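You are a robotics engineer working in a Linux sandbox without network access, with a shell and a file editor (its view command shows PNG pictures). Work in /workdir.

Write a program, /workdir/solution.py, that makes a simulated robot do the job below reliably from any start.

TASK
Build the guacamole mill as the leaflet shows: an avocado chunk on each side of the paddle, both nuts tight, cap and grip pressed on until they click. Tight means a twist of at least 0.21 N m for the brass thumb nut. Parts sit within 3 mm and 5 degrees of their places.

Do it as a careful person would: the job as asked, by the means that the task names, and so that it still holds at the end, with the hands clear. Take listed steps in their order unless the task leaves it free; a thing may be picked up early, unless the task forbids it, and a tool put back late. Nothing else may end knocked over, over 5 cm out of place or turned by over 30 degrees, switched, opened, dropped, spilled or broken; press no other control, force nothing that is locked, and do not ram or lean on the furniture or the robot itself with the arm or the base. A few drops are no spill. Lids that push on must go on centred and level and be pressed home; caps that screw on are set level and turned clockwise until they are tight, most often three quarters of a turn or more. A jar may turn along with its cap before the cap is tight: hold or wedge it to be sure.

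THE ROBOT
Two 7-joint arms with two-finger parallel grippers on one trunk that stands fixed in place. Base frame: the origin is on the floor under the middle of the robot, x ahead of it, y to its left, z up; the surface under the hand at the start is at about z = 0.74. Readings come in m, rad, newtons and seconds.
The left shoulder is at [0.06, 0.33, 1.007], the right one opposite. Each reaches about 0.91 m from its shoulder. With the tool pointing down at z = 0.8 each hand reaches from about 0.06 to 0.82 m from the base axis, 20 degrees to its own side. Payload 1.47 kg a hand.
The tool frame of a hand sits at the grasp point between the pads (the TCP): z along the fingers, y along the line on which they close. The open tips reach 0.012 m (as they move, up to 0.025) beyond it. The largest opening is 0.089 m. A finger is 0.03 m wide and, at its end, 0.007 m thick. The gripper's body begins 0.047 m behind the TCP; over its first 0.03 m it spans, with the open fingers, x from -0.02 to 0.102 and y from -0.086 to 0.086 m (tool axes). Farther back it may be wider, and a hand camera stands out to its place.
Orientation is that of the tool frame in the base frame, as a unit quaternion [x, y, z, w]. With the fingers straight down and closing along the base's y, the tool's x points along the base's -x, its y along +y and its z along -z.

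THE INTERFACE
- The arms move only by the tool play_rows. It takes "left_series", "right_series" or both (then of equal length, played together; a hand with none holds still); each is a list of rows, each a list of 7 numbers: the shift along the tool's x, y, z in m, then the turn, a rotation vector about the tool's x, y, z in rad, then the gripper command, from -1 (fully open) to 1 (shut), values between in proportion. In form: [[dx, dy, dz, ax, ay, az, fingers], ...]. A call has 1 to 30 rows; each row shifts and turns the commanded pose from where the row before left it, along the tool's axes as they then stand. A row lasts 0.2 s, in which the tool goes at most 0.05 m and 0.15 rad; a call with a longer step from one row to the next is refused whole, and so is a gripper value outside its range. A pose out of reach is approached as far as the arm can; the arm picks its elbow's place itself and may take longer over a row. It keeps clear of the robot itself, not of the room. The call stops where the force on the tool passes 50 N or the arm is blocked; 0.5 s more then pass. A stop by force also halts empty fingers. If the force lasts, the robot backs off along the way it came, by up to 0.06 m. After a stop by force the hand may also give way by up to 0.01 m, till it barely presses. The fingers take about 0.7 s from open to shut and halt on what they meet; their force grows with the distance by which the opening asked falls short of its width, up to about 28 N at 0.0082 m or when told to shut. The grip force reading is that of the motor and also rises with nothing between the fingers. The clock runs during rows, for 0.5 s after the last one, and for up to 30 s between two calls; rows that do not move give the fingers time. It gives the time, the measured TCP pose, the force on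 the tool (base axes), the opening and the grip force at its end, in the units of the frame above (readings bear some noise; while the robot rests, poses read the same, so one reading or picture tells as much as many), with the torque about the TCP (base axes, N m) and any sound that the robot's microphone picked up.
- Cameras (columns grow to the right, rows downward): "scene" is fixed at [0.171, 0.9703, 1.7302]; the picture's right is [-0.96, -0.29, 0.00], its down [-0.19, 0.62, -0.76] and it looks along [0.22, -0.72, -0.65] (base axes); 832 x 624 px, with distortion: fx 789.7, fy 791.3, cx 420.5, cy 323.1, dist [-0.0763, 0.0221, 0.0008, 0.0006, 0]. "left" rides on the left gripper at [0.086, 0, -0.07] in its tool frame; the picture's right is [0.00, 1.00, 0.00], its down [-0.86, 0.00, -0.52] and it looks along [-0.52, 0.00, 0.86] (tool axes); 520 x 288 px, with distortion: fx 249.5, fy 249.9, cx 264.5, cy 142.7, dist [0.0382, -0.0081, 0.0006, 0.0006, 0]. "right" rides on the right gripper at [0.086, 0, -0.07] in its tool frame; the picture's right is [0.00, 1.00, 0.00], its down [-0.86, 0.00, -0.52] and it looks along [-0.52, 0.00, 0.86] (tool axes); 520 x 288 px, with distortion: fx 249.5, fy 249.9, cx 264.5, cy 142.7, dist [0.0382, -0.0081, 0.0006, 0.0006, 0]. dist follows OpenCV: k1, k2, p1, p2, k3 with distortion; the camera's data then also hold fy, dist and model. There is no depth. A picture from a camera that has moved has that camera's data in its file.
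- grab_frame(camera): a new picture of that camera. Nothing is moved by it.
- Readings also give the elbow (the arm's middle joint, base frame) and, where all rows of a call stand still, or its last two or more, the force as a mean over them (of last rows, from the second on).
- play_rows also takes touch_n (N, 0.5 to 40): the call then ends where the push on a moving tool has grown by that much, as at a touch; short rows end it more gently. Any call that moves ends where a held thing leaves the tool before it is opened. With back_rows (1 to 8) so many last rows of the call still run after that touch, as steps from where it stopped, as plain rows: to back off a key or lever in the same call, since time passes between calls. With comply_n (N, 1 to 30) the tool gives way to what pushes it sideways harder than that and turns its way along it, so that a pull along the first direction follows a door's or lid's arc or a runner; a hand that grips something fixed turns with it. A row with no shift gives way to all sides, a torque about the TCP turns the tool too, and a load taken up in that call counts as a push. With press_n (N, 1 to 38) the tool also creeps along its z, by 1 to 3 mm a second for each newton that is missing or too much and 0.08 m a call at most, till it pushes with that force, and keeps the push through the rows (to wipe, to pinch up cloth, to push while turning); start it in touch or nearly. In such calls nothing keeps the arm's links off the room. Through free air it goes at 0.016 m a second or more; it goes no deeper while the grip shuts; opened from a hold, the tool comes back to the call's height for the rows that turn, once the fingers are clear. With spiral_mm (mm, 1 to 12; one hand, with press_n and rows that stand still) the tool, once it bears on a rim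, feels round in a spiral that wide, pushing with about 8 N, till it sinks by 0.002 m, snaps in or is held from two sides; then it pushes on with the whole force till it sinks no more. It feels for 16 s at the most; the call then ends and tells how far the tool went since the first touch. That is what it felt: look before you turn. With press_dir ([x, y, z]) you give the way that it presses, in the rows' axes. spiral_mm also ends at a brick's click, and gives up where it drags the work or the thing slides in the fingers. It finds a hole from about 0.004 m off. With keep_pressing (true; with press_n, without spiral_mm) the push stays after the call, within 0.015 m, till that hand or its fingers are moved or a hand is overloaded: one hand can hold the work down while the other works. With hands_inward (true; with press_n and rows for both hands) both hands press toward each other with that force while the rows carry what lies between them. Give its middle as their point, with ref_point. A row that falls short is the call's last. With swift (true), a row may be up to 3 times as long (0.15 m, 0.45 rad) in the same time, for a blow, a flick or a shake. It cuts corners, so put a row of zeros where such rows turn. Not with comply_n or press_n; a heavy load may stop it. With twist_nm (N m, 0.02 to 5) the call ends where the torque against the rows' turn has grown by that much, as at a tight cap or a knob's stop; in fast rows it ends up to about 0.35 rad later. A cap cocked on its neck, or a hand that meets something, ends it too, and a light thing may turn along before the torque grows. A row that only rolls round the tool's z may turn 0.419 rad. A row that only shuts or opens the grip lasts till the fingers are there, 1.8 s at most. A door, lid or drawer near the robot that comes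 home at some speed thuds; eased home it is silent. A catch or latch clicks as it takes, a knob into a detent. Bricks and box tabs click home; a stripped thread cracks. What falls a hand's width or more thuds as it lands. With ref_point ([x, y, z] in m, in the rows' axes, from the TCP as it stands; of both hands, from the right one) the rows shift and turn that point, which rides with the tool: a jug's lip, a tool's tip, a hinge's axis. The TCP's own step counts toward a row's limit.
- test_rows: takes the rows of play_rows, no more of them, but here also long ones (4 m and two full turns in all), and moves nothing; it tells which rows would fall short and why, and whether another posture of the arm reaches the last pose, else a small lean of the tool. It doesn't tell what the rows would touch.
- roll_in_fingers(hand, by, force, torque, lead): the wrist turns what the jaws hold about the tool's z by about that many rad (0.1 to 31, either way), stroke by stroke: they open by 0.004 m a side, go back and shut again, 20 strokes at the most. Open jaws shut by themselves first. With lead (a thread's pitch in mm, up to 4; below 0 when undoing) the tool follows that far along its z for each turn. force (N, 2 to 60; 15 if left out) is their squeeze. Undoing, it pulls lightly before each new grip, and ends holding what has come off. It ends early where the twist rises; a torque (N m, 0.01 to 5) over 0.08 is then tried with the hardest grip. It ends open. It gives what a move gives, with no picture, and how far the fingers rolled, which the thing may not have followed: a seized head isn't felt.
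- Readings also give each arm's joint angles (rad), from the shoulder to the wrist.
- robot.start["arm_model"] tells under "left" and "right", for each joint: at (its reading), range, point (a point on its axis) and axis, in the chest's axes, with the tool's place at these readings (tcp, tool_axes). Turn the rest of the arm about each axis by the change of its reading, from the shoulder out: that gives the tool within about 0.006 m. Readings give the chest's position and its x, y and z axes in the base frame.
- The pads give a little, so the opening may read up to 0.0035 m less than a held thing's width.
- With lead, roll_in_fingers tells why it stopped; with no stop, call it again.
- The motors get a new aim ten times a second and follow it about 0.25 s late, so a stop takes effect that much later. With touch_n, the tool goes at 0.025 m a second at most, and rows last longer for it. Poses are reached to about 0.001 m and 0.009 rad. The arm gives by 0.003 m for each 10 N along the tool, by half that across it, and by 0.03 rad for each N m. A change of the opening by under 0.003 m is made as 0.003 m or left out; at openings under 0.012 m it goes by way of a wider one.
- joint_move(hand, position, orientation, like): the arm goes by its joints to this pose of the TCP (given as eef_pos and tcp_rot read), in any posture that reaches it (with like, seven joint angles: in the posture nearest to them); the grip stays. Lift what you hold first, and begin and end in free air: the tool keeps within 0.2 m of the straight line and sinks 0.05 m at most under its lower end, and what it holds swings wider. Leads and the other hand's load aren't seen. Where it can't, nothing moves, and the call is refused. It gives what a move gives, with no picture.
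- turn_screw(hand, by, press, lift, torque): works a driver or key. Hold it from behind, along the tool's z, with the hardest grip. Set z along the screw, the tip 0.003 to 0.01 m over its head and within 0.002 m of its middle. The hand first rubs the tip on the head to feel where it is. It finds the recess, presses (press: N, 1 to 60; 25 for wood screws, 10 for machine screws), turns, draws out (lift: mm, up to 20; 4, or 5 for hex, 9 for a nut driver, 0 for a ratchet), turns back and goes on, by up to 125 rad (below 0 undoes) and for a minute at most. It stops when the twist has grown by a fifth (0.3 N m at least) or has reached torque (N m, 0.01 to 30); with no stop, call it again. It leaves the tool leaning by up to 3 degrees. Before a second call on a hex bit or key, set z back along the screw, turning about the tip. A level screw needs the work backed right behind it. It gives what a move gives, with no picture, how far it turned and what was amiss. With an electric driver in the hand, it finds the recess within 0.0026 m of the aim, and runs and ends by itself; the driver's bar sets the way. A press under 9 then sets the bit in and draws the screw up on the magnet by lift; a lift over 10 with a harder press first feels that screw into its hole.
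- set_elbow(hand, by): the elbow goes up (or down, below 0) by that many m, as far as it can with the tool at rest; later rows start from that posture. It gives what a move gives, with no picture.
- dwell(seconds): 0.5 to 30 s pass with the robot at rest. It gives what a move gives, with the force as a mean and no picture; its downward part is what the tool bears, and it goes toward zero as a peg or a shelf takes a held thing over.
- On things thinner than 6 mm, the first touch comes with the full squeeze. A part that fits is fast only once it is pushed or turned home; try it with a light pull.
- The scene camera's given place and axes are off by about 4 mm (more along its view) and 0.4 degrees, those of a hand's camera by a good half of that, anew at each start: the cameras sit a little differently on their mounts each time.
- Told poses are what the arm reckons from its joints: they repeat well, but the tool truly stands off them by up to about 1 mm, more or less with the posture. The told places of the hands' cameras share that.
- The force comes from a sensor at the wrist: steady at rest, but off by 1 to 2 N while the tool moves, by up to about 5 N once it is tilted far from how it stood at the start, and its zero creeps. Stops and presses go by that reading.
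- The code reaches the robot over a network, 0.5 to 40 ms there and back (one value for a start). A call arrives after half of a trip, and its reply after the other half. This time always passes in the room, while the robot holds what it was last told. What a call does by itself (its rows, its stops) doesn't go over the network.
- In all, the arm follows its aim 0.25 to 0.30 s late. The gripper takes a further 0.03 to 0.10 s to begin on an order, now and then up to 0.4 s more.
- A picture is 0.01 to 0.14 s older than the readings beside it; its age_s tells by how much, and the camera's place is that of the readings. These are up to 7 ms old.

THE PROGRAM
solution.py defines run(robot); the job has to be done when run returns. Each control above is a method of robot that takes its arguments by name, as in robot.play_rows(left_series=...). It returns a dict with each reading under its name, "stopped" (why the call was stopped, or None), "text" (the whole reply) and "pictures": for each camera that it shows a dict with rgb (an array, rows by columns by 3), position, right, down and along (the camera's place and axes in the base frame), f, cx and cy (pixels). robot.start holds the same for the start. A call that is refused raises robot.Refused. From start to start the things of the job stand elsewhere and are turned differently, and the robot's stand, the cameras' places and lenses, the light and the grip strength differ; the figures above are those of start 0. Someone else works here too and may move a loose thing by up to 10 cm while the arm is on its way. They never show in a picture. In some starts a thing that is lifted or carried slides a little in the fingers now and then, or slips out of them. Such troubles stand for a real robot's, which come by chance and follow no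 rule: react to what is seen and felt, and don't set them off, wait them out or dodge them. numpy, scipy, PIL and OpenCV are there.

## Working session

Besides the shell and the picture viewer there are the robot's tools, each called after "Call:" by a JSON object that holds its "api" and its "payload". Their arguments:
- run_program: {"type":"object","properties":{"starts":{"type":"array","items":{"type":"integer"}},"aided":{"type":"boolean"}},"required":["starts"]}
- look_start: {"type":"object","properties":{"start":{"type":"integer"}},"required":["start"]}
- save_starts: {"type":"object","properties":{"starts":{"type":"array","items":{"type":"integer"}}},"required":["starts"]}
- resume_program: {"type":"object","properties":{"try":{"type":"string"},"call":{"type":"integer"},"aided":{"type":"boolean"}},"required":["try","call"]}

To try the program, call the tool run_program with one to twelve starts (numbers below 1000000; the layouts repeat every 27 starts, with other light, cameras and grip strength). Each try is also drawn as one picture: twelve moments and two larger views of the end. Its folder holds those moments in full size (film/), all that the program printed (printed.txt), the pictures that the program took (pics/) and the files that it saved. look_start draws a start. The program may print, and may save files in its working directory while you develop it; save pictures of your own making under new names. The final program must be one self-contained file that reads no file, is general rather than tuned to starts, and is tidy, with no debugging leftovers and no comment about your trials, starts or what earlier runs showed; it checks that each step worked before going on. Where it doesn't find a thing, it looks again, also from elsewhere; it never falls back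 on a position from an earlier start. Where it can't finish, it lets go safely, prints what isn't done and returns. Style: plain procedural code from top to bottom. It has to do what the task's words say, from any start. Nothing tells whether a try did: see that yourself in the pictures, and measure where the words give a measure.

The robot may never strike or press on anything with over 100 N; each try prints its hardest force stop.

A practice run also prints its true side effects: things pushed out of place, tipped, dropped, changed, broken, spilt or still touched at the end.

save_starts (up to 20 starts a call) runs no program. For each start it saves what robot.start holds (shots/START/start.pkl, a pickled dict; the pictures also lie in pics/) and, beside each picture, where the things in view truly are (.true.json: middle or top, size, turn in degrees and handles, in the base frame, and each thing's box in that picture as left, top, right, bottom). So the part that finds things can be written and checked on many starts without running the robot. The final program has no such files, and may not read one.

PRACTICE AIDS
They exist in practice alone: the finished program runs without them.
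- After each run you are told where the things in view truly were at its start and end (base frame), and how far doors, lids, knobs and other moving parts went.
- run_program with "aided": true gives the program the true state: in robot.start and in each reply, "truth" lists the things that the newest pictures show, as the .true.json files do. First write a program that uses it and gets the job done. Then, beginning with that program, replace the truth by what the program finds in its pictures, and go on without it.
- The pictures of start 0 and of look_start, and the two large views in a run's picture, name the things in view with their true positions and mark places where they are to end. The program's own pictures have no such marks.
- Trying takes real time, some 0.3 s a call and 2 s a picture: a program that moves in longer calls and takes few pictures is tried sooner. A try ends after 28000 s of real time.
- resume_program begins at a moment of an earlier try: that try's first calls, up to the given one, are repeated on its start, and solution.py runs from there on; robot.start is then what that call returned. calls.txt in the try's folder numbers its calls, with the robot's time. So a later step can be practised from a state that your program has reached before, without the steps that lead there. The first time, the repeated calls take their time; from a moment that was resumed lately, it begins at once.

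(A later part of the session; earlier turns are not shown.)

View /workdir/m.png

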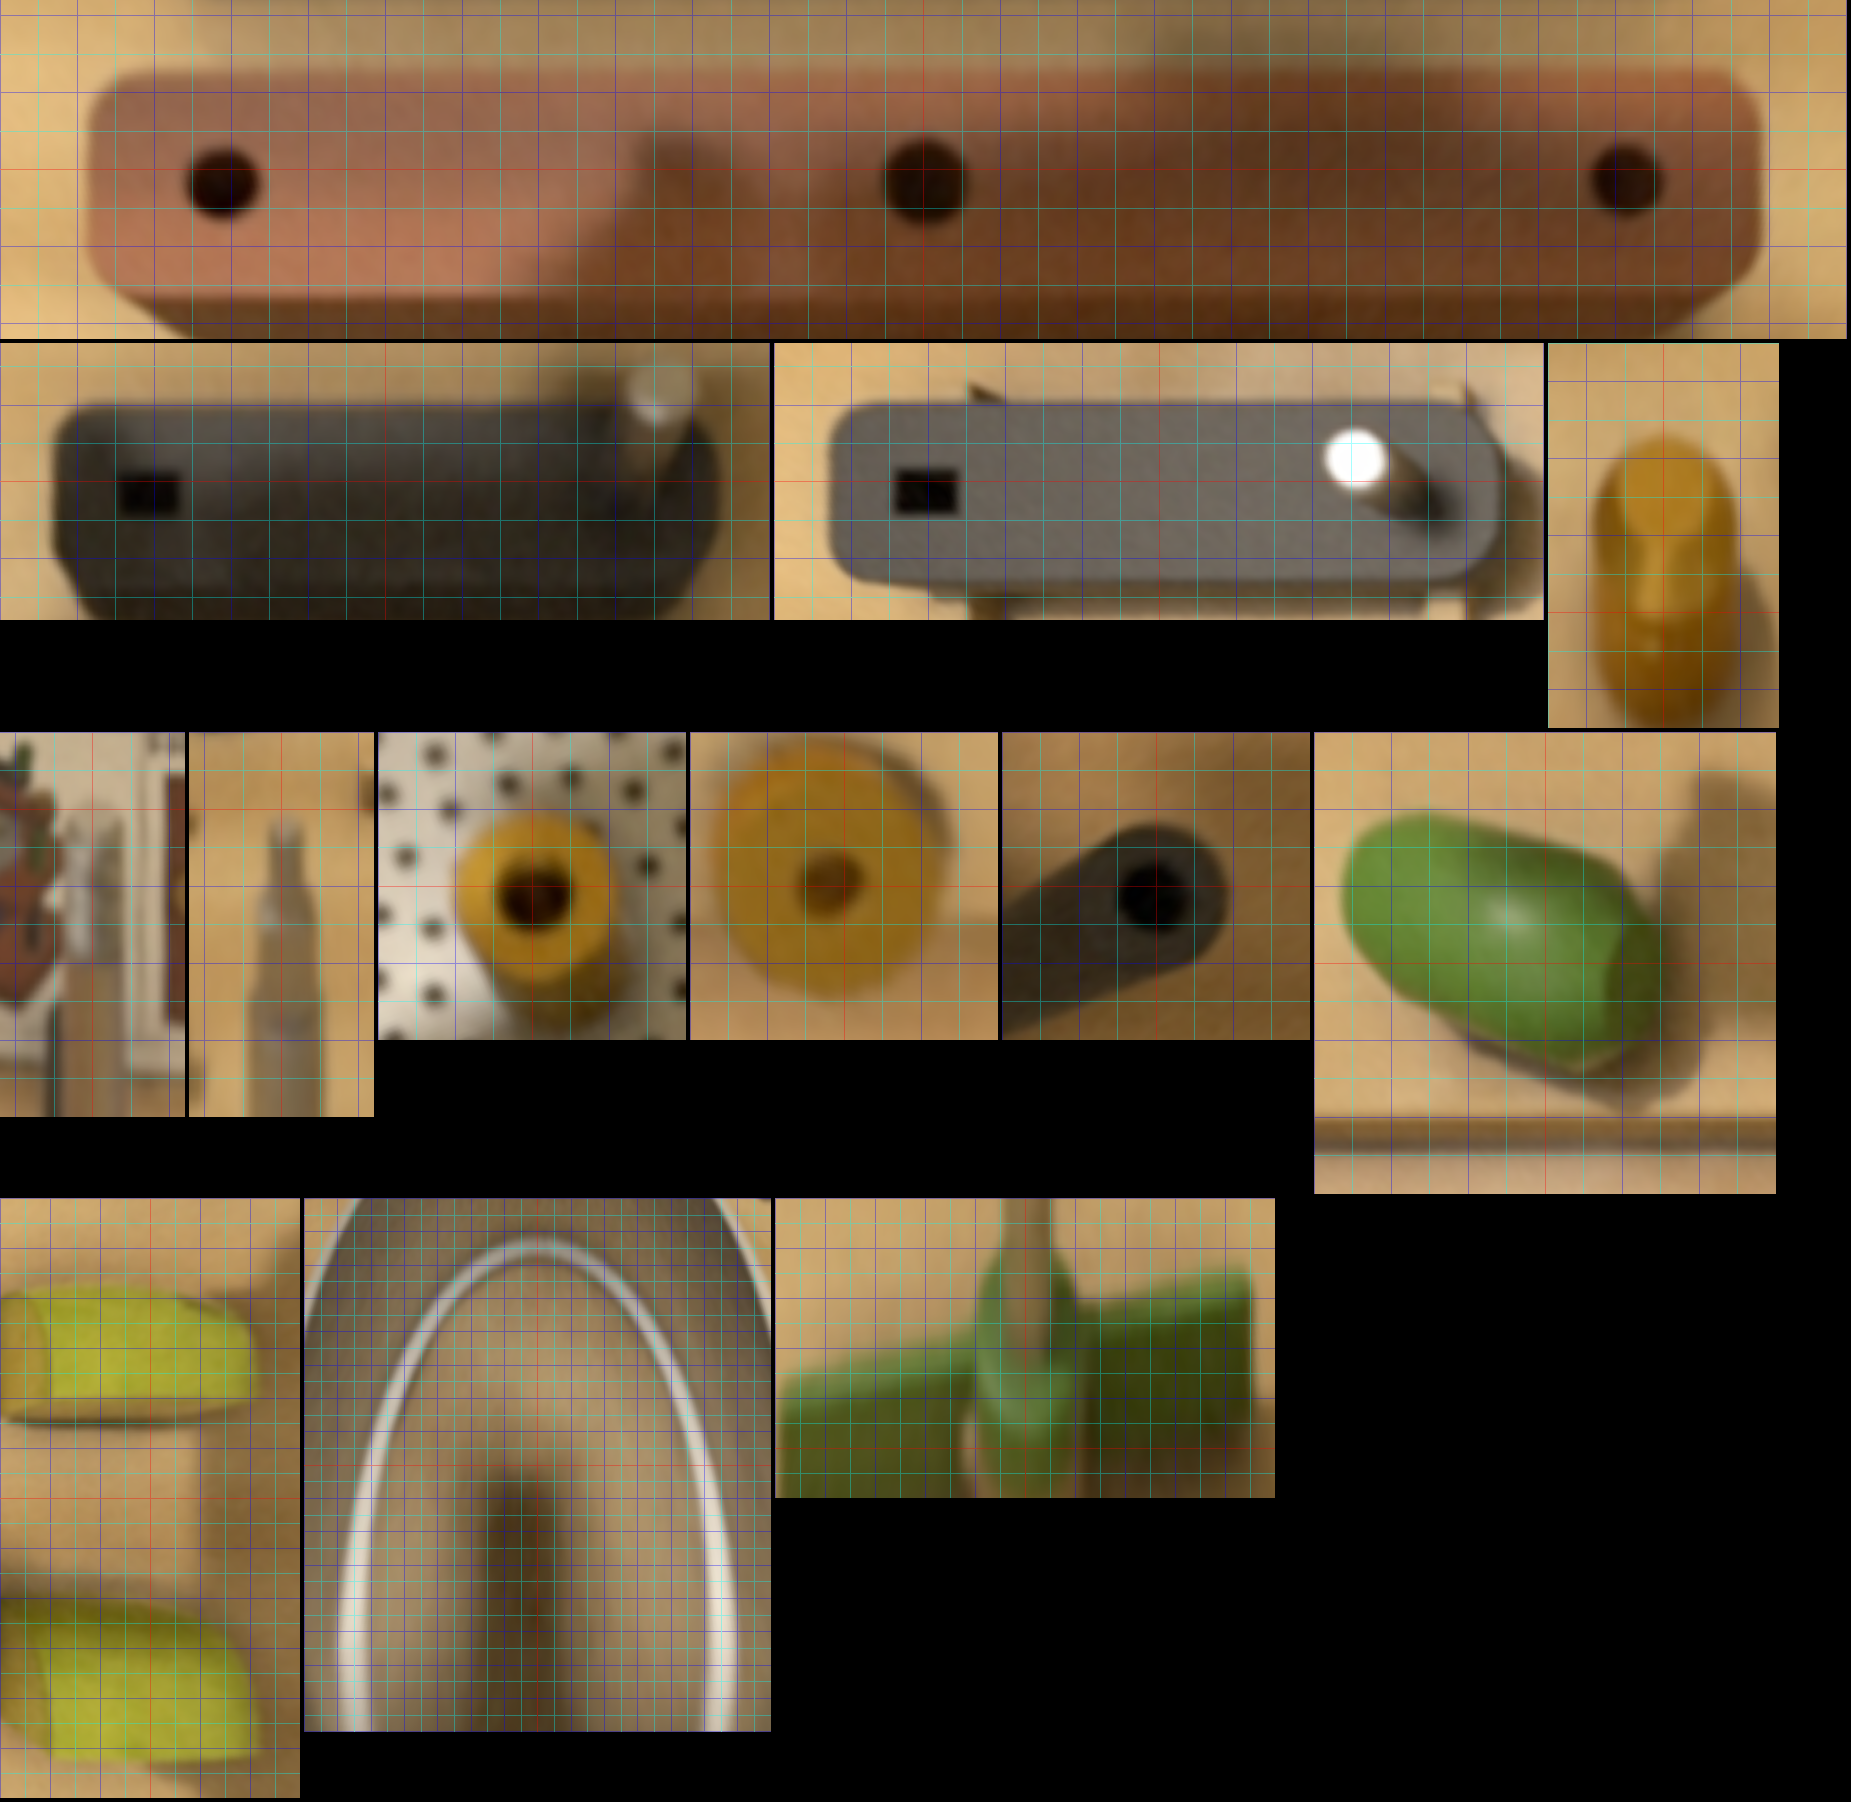

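```bash
cd /workdir; ls; ls dev runs; wc -l dev/*.py; cat dev/10_head.py dev/20_camera.py
```

```text
dev
dump.py
dump2.py
m.png
m2.png
pics
runs
shots
solution.py
start0
dev:
10_head.py
20_camera.py
e1.py
fingers.py
geo.py
kin.py
lib0.py
lib1.py
mont.py
t1.py
t2.py
tool.py

runs:
003_start3
004_start4
005_start4
006_start4
007_start3
008_start0
008_start1
008_start11
008_start12
008_start14
008_start2
008_start5
008_start7
   87 dev/10_head.py
  128 dev/20_camera.py
   15 dev/e1.py
   80 dev/fingers.py
   16 dev/geo.py
   40 dev/kin.py
   43 dev/lib0.py
   27 dev/lib1.py
   11 dev/mont.py
   29 dev/t1.py
   21 dev/t2.py
   31 dev/tool.py
  528 total
"""Builds the guacamole mill in the leaflet's order, by sight and by touch."""

import cv2
import numpy as np
from scipy.spatial.transform import Rotation

MM = 0.001
X, Y, Z = np.eye(3)
STATE = {}


# ---------------------------------------------------------------- geometry

def unit(v):
    return np.asarray(v, float) / max(np.linalg.norm(v), 1e-12)


def turn(vector):
    """Rotation matrix of a rotation vector."""
    return cv2.Rodrigues(np.array(vector, float))[0]


def turn_of(matrix):
    """Rotation vector of a rotation matrix."""
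    return Rotation.from_matrix(matrix[:3, :3]).as_rotvec()


def frame(place=(0, 0, 0), axes=None):
    pose = np.eye(4)
    pose[:3, 3] = place
    if axes is not None:
        pose[:3, :3] = axes
    return pose


def inverse(pose):
    return frame(-pose[:3, :3].T @ pose[:3, 3], pose[:3, :3].T)


def apply(pose, points):
    return np.asarray(points, float) @ pose[:3, :3].T + pose[:3, 3]


def shifted(pose, by):
    return frame(pose[:3, 3] + by, pose[:3, :3])


def swing(start, end):
    """The smallest rotation that takes one direction to another."""
    start, end = unit(start), unit(end)
    axis = np.cross(start, end)
    if np.linalg.norm(axis) < 1e-9:
        axis = np.cross(start, X if abs(start[0]) < 0.9 else Y)
    return turn(unit(axis) * np.arccos(np.clip(start @ end, -1, 1)))


def lean_of(pose):
    """Angle between a thing's own z and the vertical, in degrees."""
    return np.degrees(np.arccos(np.clip(pose[2, 2], -1, 1)))


def heading_of(pose):
    level = swing(pose[:3, 2], Z) @ pose[:3, :3]
    return np.arctan2(level[1, 0], level[0, 0])


def wrap(angle, period=2 * np.pi):
    return (angle + period / 2) % period - period / 2


def circle(radius, z, x=0.0, y=0.0, count=36):
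    angle = np.arange(count) * 2 * np.pi / count
    return np.c_[x + radius * np.cos(angle), y + radius * np.sin(angle), np.full(count, float(z))]


def lathe(profile, x=0.0, y=0.0, count=36):
    """Points of a turned shape, from (radius, height) pairs."""
    return np.vstack([circle(radius, z, x, y, count) for radius, z in profile])


def slab(width, length, heights, corner=0.0):
    """Points of a plate with rounded corners, its length along y."""
    ring = circle(corner, 0, count=16) @ turn(Z * np.pi / 16).T
    signs = np.sign(circle(1, 0, count=16) @ turn(Z * np.pi / 16).T)
    ring = ring + signs * [width / 2 - corner, length / 2 - corner, 0]
    return np.vstack([ring + Z * z for z in heights])


# ---------------------------------------------------------------- the hand cameras

CAMERA_DIP = 0.5435
CAMERA_MOUNT = frame([0.086, 0, -0.07], turn(-Y * CAMERA_DIP) @ turn(Z * np.pi / 2))
FULL_OPENING = 0.089
# Straight stretches of the outline of one fully open finger, in the tool's axes.
FINGER_EDGES = MM * np.array([
    [[15.0, -51.6, 11.54], [15.0, -47.6, 11.54]], [[9.0, -44.4, 11.15], [-11.0, -44.4, 11.09]],
    [[-13.88, -44.4, 7.0], [-13.99, -44.4, -12.0]], [[15.0, -52.3, -1.0], [15.0, -52.3, 8.0]],
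    [[15.0, -53.28, -22.0], [15.0, -53.23, -8.0]]])


def tip_reach(opening):
    """How far the finger tips reach beyond the TCP at an opening."""
    return np.sqrt(0.055 ** 2 - (opening / 2 - 0.009) ** 2) - 0.0305


def make_view(picture, opening, mount):
    """A picture freed of its distortion, with the poses of its tool and its camera."""
    lens = np.array([[picture['f'], 0, picture['cx']], [0, picture['fy'], picture['cy']], [0, 0, 1]])
    maps = cv2.initUndistortRectifyMap(lens, np.array(picture['dist'], float), None, lens,
                                       picture['rgb'].shape[1::-1], cv2.CV_32FC1)
    image = cv2.remap(picture['rgb'].astype(np.float32), *maps, cv2.INTER_CUBIC, borderMode=cv2.BORDER_REPLICATE)
    axes = Rotation.from_matrix(np.array([picture['right'], picture['down'], picture['along']]).T).as_matrix()
    tool = frame(picture['position'], axes) @ inverse(CAMERA_MOUNT)
    return {'image': cv2.GaussianBlur(np.maximum(image, 0), (0, 0), 0.7), 'lens': lens, 'tool': tool,
            'eye': tool @ mount, 'opening': opening, 'maps': {}}


def project(view, points):
    local = (np.asarray(points, float) - view['eye'][:3, 3]) @ view['eye'][:3, :3]
    return local[..., :2] / np.maximum(local[..., 2:], 0.01) * np.diag(view['lens'])[:2] + view['lens'][:2, 2]


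def rays(view, pixels):
    flat = (np.asarray(pixels, float) - view['lens'][:2, 2]) / np.diag(view['lens'])[:2]
    return np.concatenate([flat, np.ones_like(flat[..., :1])], -1) @ view['eye'][:3, :3].T


def on_level(view, pixels, z):
    """Where the rays of pixels meet the level plane at height z."""
    way = rays(view, pixels)
    return view['eye'][:3, 3] + way * (z - view['eye'][2, 3]) / np.minimum(way[..., 2:], -1e-6)


def sample(image, pixels):
    pixels = np.asarray(pixels, np.float32)
    return cv2.remap(image, pixels[..., 0], pixels[..., 1], cv2.INTER_LINEAR, borderMode=cv2.BORDER_REPLICATE)


def visible(view, points, margin=1.2 * MM):
    """Which points lie inside the picture and not behind a finger."""
    pixels = project(view, points)
    height, width = view['image'].shape[:2]
    seen = (pixels > 5).all(1) & (pixels < [width - 6, height - 6]).all(1)
    to_tool = inverse(view['tool'])
    eye = apply(to_tool, view['eye'][:3, 3])
    way = apply(to_tool, points) - eye + 1e-9
    for low, high in finger_boxes(view['opening']):
        a, b = (low - margin - eye) / way, (high + margin - eye) / way
        enter, leave = np.minimum(a, b).max(1), np.maximum(a, b).min(1)
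        seen &= (enter > leave) | (enter > 1)
    return seen


def finger_boxes(opening):
    """Both fingers as boxes (low corner, high corner) in the tool's axes."""
    half, tip = opening / 2, tip_reach(opening)
    one = np.array([[[-0.015, half, tip - 0.011], [0.015, half + 0.0075, tip]],
                    [[-0.016, half, tip - 0.045], [0.016, half + 0.0135, tip - 0.011]],
                    [[-0.013, half - 0.001, -0.06], [0.013, half + 0.028, tip - 0.041]]])
    return np.concatenate([one, np.sort(one * [1, -1, 1], axis=1)])


def find_edges(view, pixels, normals, reach, likeness):
    """Along each outward normal: the offset of the edge at which likeness falls, and its strength."""
    steps = np.arange(-reach - 3, reach + 3.01, 0.5)
    line = pixels[:, None] + steps[None, :, None] * normals[:, None]
    colour = sample(view['image'], line)
    slope = np.linalg.norm(colour[:, 3:] - colour[:, :-3], axis=2)
    like = sample(likeness, line)
    fall = np.maximum(like[:, :-7] - like[:, 7:], 0)
    slope, middle = slope[:, 2:-2], steps[:-7] + 1.75
    peak = np.zeros(slope.shape, bool)
    peak[:, 1:-1] = (slope[:, 1:-1] >= slope[:, :-2]) & (slope[:, 1:-1] >= slope[:, 2:])
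    score = peak * fall * np.minimum(slope / 10, 1) * np.exp(-0.5 * (middle / (reach + 1)) ** 2)
    best, row = np.clip(score.argmax(1), 1, slope.shape[1] - 2), np.arange(len(pixels))
    before, at, after = slope[row, best - 1], slope[row, best], slope[row, best + 1]
    fine = np.clip((before - after) / (2 * (before - 2 * at + after) - 1e-6), -0.5, 0.5)
    return middle[best] + 0.5 * fine, score[row, best]


def calibrate(views):
    """The camera's true mount on the tool, from where the open fingers show in its pictures."""
    part = np.linspace(0, 1, 8)[:, None, None]
    ends = np.concatenate([FINGER_EDGES, FINGER_EDGES[:, ::-1] * [1, -1, 1]])
    points = (ends[:, 0] + part * (ends[:, 1] - ends[:, 0])).reshape(-1, 3)
    along = np.tile(ends[:, 1] - ends[:, 0], (8, 1))
    spread = np.array([1.1 * MM, 1.1 * MM, 2.5 * MM, 0.0035, 0.0035, 0.0035, 0.3])

    def seen_with(error, spots):
        return project({**views[0], 'eye': CAMERA_MOUNT @ frame(error[:3], turn(error[3:6]))}, spots)

    error = np.zeros(7)
    darkness = [-np.log(view['image'].mean(2) + 10) for view in views]
    for reach in (14, 8, 4, 3):
        pixels = seen_with(error, points)
        normals = (seen_with(error, points + 0.01 * along) - pixels)[:, ::-1] * [1, -1]
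        normals /= np.linalg.norm(normals, axis=1)[:, None]
        change = np.array([((seen_with(error + 1e-5 * e, points) - pixels) * normals).sum(1) / 1e-5
                           for e in np.eye(7)]).T
        change[:, 6] = 1
        found = np.hstack([find_edges(v, pixels, normals, reach, d) for v, d in zip(views, darkness)])
        change = np.tile(change, (len(views), 1))
        error += robust_step(change, found[0] - error[6], (found[1] > 0.2) / len(views), spread, error, reach)[0]
    return CAMERA_MOUNT @ frame(error[:3], turn(error[3:6]))


def robust_step(change, offsets, weights, spread, so_far, reach):
    """Least squares step that explains the edge offsets, with strays weighed down and a prior."""
    step = np.zeros(len(spread))
    for scale in np.maximum([reach / 2, reach / 4, reach / 8, reach / 8], 0.4):
        weight = weights / (1 + ((offsets - change @ step) / scale) ** 2) ** 1.5 / 0.3 ** 2
        normal = change.T @ (change * weight[:, None]) + np.diag(spread ** -2.0)
        step = np.linalg.solve(normal, change.T @ (weight * offsets) - so_far / spread ** 2)
    return step, offsets - change @ step
```

```bash
cd /workdir; cat dev/lib0.py dev/lib1.py dev/e1.py dev/tool.py; cat dump2.py
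```

```text
import numpy as np, cv2, pickle, time
from scipy.spatial.transform import Rotation as Rot
np.set_printoptions(precision=4, suppress=True, linewidth=160)
S = {}
def init(robot):
    S['robot']=robot; S['last']=robot.start; S['grip']={'left':-1,'right':-1}; S['n']=0
def pose(h):
    r=S['last']; return np.array(r[h+'_eef_pos']), Rot.from_quat(r[h+'_tcp_rot']).as_matrix()
def Rz(a): return Rot.from_euler('z',a).as_matrix()
def Ry(a): return Rot.from_euler('y',a).as_matrix()
def Rx(a): return Rot.from_euler('x',a).as_matrix()
DOWN=np.diag([-1.,1,-1])
def down(yaw=0,pitch=0): return Rz(np.radians(yaw))@DOWN@Ry(np.radians(pitch))
def rows_to(p0,R0,p,R,g,step=0.04,turn=0.14):
    rv=Rot.from_matrix(R0.T@R).as_rotvec()
    n=max(1,int(np.ceil(max(np.linalg.norm(p-p0)/step,np.linalg.norm(rv)/turn))))
    rows=[];Rc=R0
    for i in range(n):
        rows.append([*(Rc.T@((p-p0)/n)),*(rv/n),g]); Rc=Rc@Rot.from_rotvec(rv/n).as_matrix()
    return [[float(v) for v in r] for r in rows]
def play(h,rows,**kw):
    for i in range(0,len(rows),30):
        r=S['robot'].play_rows(**{h+'_series':rows[i:i+30]},**kw); S['last']=r
        if r['stopped']: print('STOP',r['stopped']); break
    return r
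def move(h,p,R,step=0.04,**kw):
    p0,R0=pose(h); p=np.array(p,float)
    r=play(h,rows_to(p0,R0,p,R,S['grip'][h],step),**kw)
    p1,R1=pose(h)
    print(h,'to',p,'err',(p1-p)*1000,np.degrees(Rot.from_matrix(R1@R.T).as_rotvec()),'t',r['time'],list(r['pictures']))
    return r
def grip(h,w,n=1):
    S['grip'][h]=float(np.clip(1-2*w/0.089,-1,1))
    r=play(h,[[0,0,0,0,0,0,S['grip'][h]]]*n); print('grip',w,r[h+'_width'],r[h+'_gripper_force'],r['time']); return r
def shot(c,name):
    r=S['robot'].grab_frame(camera=c); p=dict(r['pictures'][c])
    p['tcp']=pose(c) if c!='scene' else None
    p['truth']=r.get('truth')
    pickle.dump(p,open(f'{name}.pkl','wb')); cv2.imwrite(f'{name}.png',p['rgb'][:,:,::-1]); return p
CAMP=np.array([0.086,0,-0.07]); CAMA=np.array([-0.52,0,0.86])/np.hypot(.52,.86)
def look(h,target,dist,R):
    cam=np.array(target)-R@CAMA*dist
    return move(h,cam-R@CAMP,R)
def rod(a,t):
    K=np.array([[0,-a[2],a[1]],[a[2],0,-a[0]],[-a[1],a[0],0]]); return np.eye(3)+np.sin(t)*K+(1-np.cos(t))*K@K
def fk(h,q,chest=np.array([0,0,1.007])):
    m=S['robot'].start['arm_model'][h]
    R=np.eye(3);t=np.zeros(3);P=[];A=[]
    for i in range(7):
        a=np.array(m['axis'][i]);a/=np.linalg.norm(a);p=np.array(m['point'][i])
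        P.append(R@p+t+chest);A.append(R@a)
        Ri=rod(a,q[i]-m['at'][i]); t=R@(p-Ri@p)+t; R=R@Ri
    return R@np.array(m['tcp'])+t+chest, R@np.array(m['tool_axes']).T, np.array(P),np.array(A)
def ik(h,p,R,q0,it=200):
    q=np.array(q0,float);rg=np.array(S['robot'].start['arm_model'][h]['range'])
    for k in range(it):
        x,Rx,P,A=fk(h,q)
        e=np.r_[p-x,0.3*Rot.from_matrix(R@Rx.T).as_rotvec()]
        if np.linalg.norm(e)<2e-4: break
        J=np.r_[np.cross(A,x-P).T,0.3*A.T]; J[:,2]=0
        dq=J.T@np.linalg.solve(J@J.T+1e-4*np.eye(6),e)
        q=np.clip(q+dq*min(1,0.3/np.abs(dq).max()),rg[:,0],rg[:,1])
    return q,np.linalg.norm(e)
def jmove(h,p,R,q3=0):
    best=None
    for q7 in (-2,0,2):
        q,e=ik(h,np.array(p),R,[0,0,q3,2,0,1.2,q7])
        if best is None or e<best[1]-1e-3: best=q,e
    r=S['robot'].joint_move(hand=h,position=[float(v) for v in p],orientation=Rot.from_matrix(R).as_quat().tolist(),like=best[0].tolist()); S['last']=r
    print('jmove',best,r[h+'_joint angles'],r[h+'_eef_pos'],r['time'],r['stopped'])
def run(robot):
    init(robot)
    t0=time.time(); print('wallclock',t0)
    T={t['name']:t for t in robot.start['truth']}
    bx,by,_=T['mill base']['centre']
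    R=down(180,31.1)
    jmove('left',np.array([bx-0.06,by+0.33,1.15])-R@CAMP,R); shot('left','s0')
    jmove('right',np.array([bx-0.03,by-0.28,1.12])-R@CAMP,R); shot('right','s1')
    jmove('right',np.array([bx-0.1,by-0.02,1.12])-R@CAMP,R); shot('right','s2')
    if abs(bx-0.613)<0.001 and abs(by+0.152)<0.001:
        h='right'; R=down(200); p=np.array([0.5,-0.35,1.05]); jmove(h,p,R)
        for d in [[0.03,0,0],[0,0.03,0],[0,0,-0.03],[0.002,0,0],[0,0.0015,0],[0,0,-0.003],[0.0005,0,-0.003],[0,0.0005,-0.003],[-0.1,0.02,0.04],[0,0,-0.002],[0.1,0,0],[0,0,0.002]]:
            r=play(h,rows_to(p,R,p+d,R,-1)); p=p+d; q=pose(h)
            print(d,(q[0]-p)*1000,np.degrees(Rot.from_matrix(q[1]@R.T).as_rotvec()))
    print('real',time.time()-t0)
import sys,pickle,glob,json,os
for f in sorted(glob.glob('/workdir/dev/[1-7][0-9]_*.py')): exec(compile(open(f).read(),f,'exec'))
np.set_printoptions(precision=4,suppress=True,linewidth=170)
def start_mount(s,h):
    st=pickle.load(open(f'/workdir/shots/{s}/start.pkl','rb'))
    return calibrate([make_view(st['pictures'][h],0.089,CAMERA_MOUNT)])
def oldview(run,name,s,h,w=0.089):
    return make_view(pickle.load(open(f'/workdir/runs/{run}/{name}.pkl','rb')),w,start_mount(s,h))
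def rectify(v,o,a,b,ra,rb,res,grid=0.005):
    A,B=np.meshgrid(np.arange(ra[0],ra[1],res),np.arange(rb[1],rb[0],-res))
    uv=project(v,np.array(o)+A[...,None]*np.array(a)+B[...,None]*np.array(b)).astype(np.float32)
    im=cv2.remap(v['image'],uv[...,0],uv[...,1],cv2.INTER_CUBIC)
    im=(255*(im.clip(0,255)/255)**0.8).astype(np.uint8)[:,:,::-1].copy(); ov=im.copy()
    for k in range(-60,61):
        col=(0,0,255) if k==0 else (255,0,0) if k%2==0 else (255,255,0)
        c=int(round((k*grid-ra[0])/res)); cv2.line(ov,(c,0),(c,im.shape[0]),col,1)
        c=int(round((rb[1]-k*grid)/res)); cv2.line(ov,(0,c),(im.shape[1],c),col,1)
    return cv2.addWeighted(im,0.65,ov,0.35,0)
def side(v,o,ra,rb,res,grid=0.005):
    d=unit((np.array(o)-v['eye'][:3,3])*[1,1,0]); return rectify(v,o,np.cross(d,Z),Z,ra,rb,res,grid)
def tile(ims,out='/workdir/m.png',W=1900):
    rows=[[]];x=0
    for i in ims:
        if x+i.shape[1]>W and rows[-1]: rows.append([]);x=0
        rows[-1].append(i);x+=i.shape[1]+4
    H=sum(max(i.shape[0] for i in r)+4 for r in rows);Wd=max(sum(i.shape[1]+4 for i in r) for r in rows);O=np.zeros((H,Wd,3),np.uint8);y=0
    for r in rows:
        x=0
        for i in r: O[y:y+i.shape[0],x:x+i.shape[1]]=i;x+=i.shape[1]+4
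        y+=max(i.shape[0] for i in r)+4
    cv2.imwrite(out,O)
import json,sys,glob,pickle,numpy as np
def truth(s):
    seen={}
    for ss in [s,s+27]:
      for c in ['scene','left','right']:
        try:
          for t in json.load(open(f'shots/{ss}/pics/000_{c}.true.json'))['things']:
            seen[(t['name'],tuple(t['centre']))]=t
        except FileNotFoundError: pass
    return [t for k,t in sorted(seen.items())]
if __name__=='__main__':
  ab={'bearing bridge':'brg','black crank':'crk','brass thumb nut':'nut','hopper deck':'deck','little blue bowl':'bowl','long spacer':'L','short spacer':'S','mashing paddle':'pad','peeled avocado chunk':'av','sieve disc':'sv','steel hopper':'hop'}
  for s in range(27):
    T=truth(s)
    b=[t for t in T if t['name']=='mill base'][0]
    a=np.radians(b['yaw']+90); R=np.array([[np.cos(a),np.sin(a)],[-np.sin(a),np.cos(a)]])
    print(s,'base',b['centre'],b['yaw'])
    o=''
    for t in T:
        if t is b: continue
        p=R@(np.array(t['centre'][:2])-b['centre'][:2])*1000
        o+=' %s(%d,%d,%d y%d%s)'%(ab.get(t['name'],t['name']),p[0],p[1],t['centre'][2]*1000,t['yaw']-b['yaw'],' T%d'%t['tilt'] if t['tilt'] else '')
    print('   ',o)
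```

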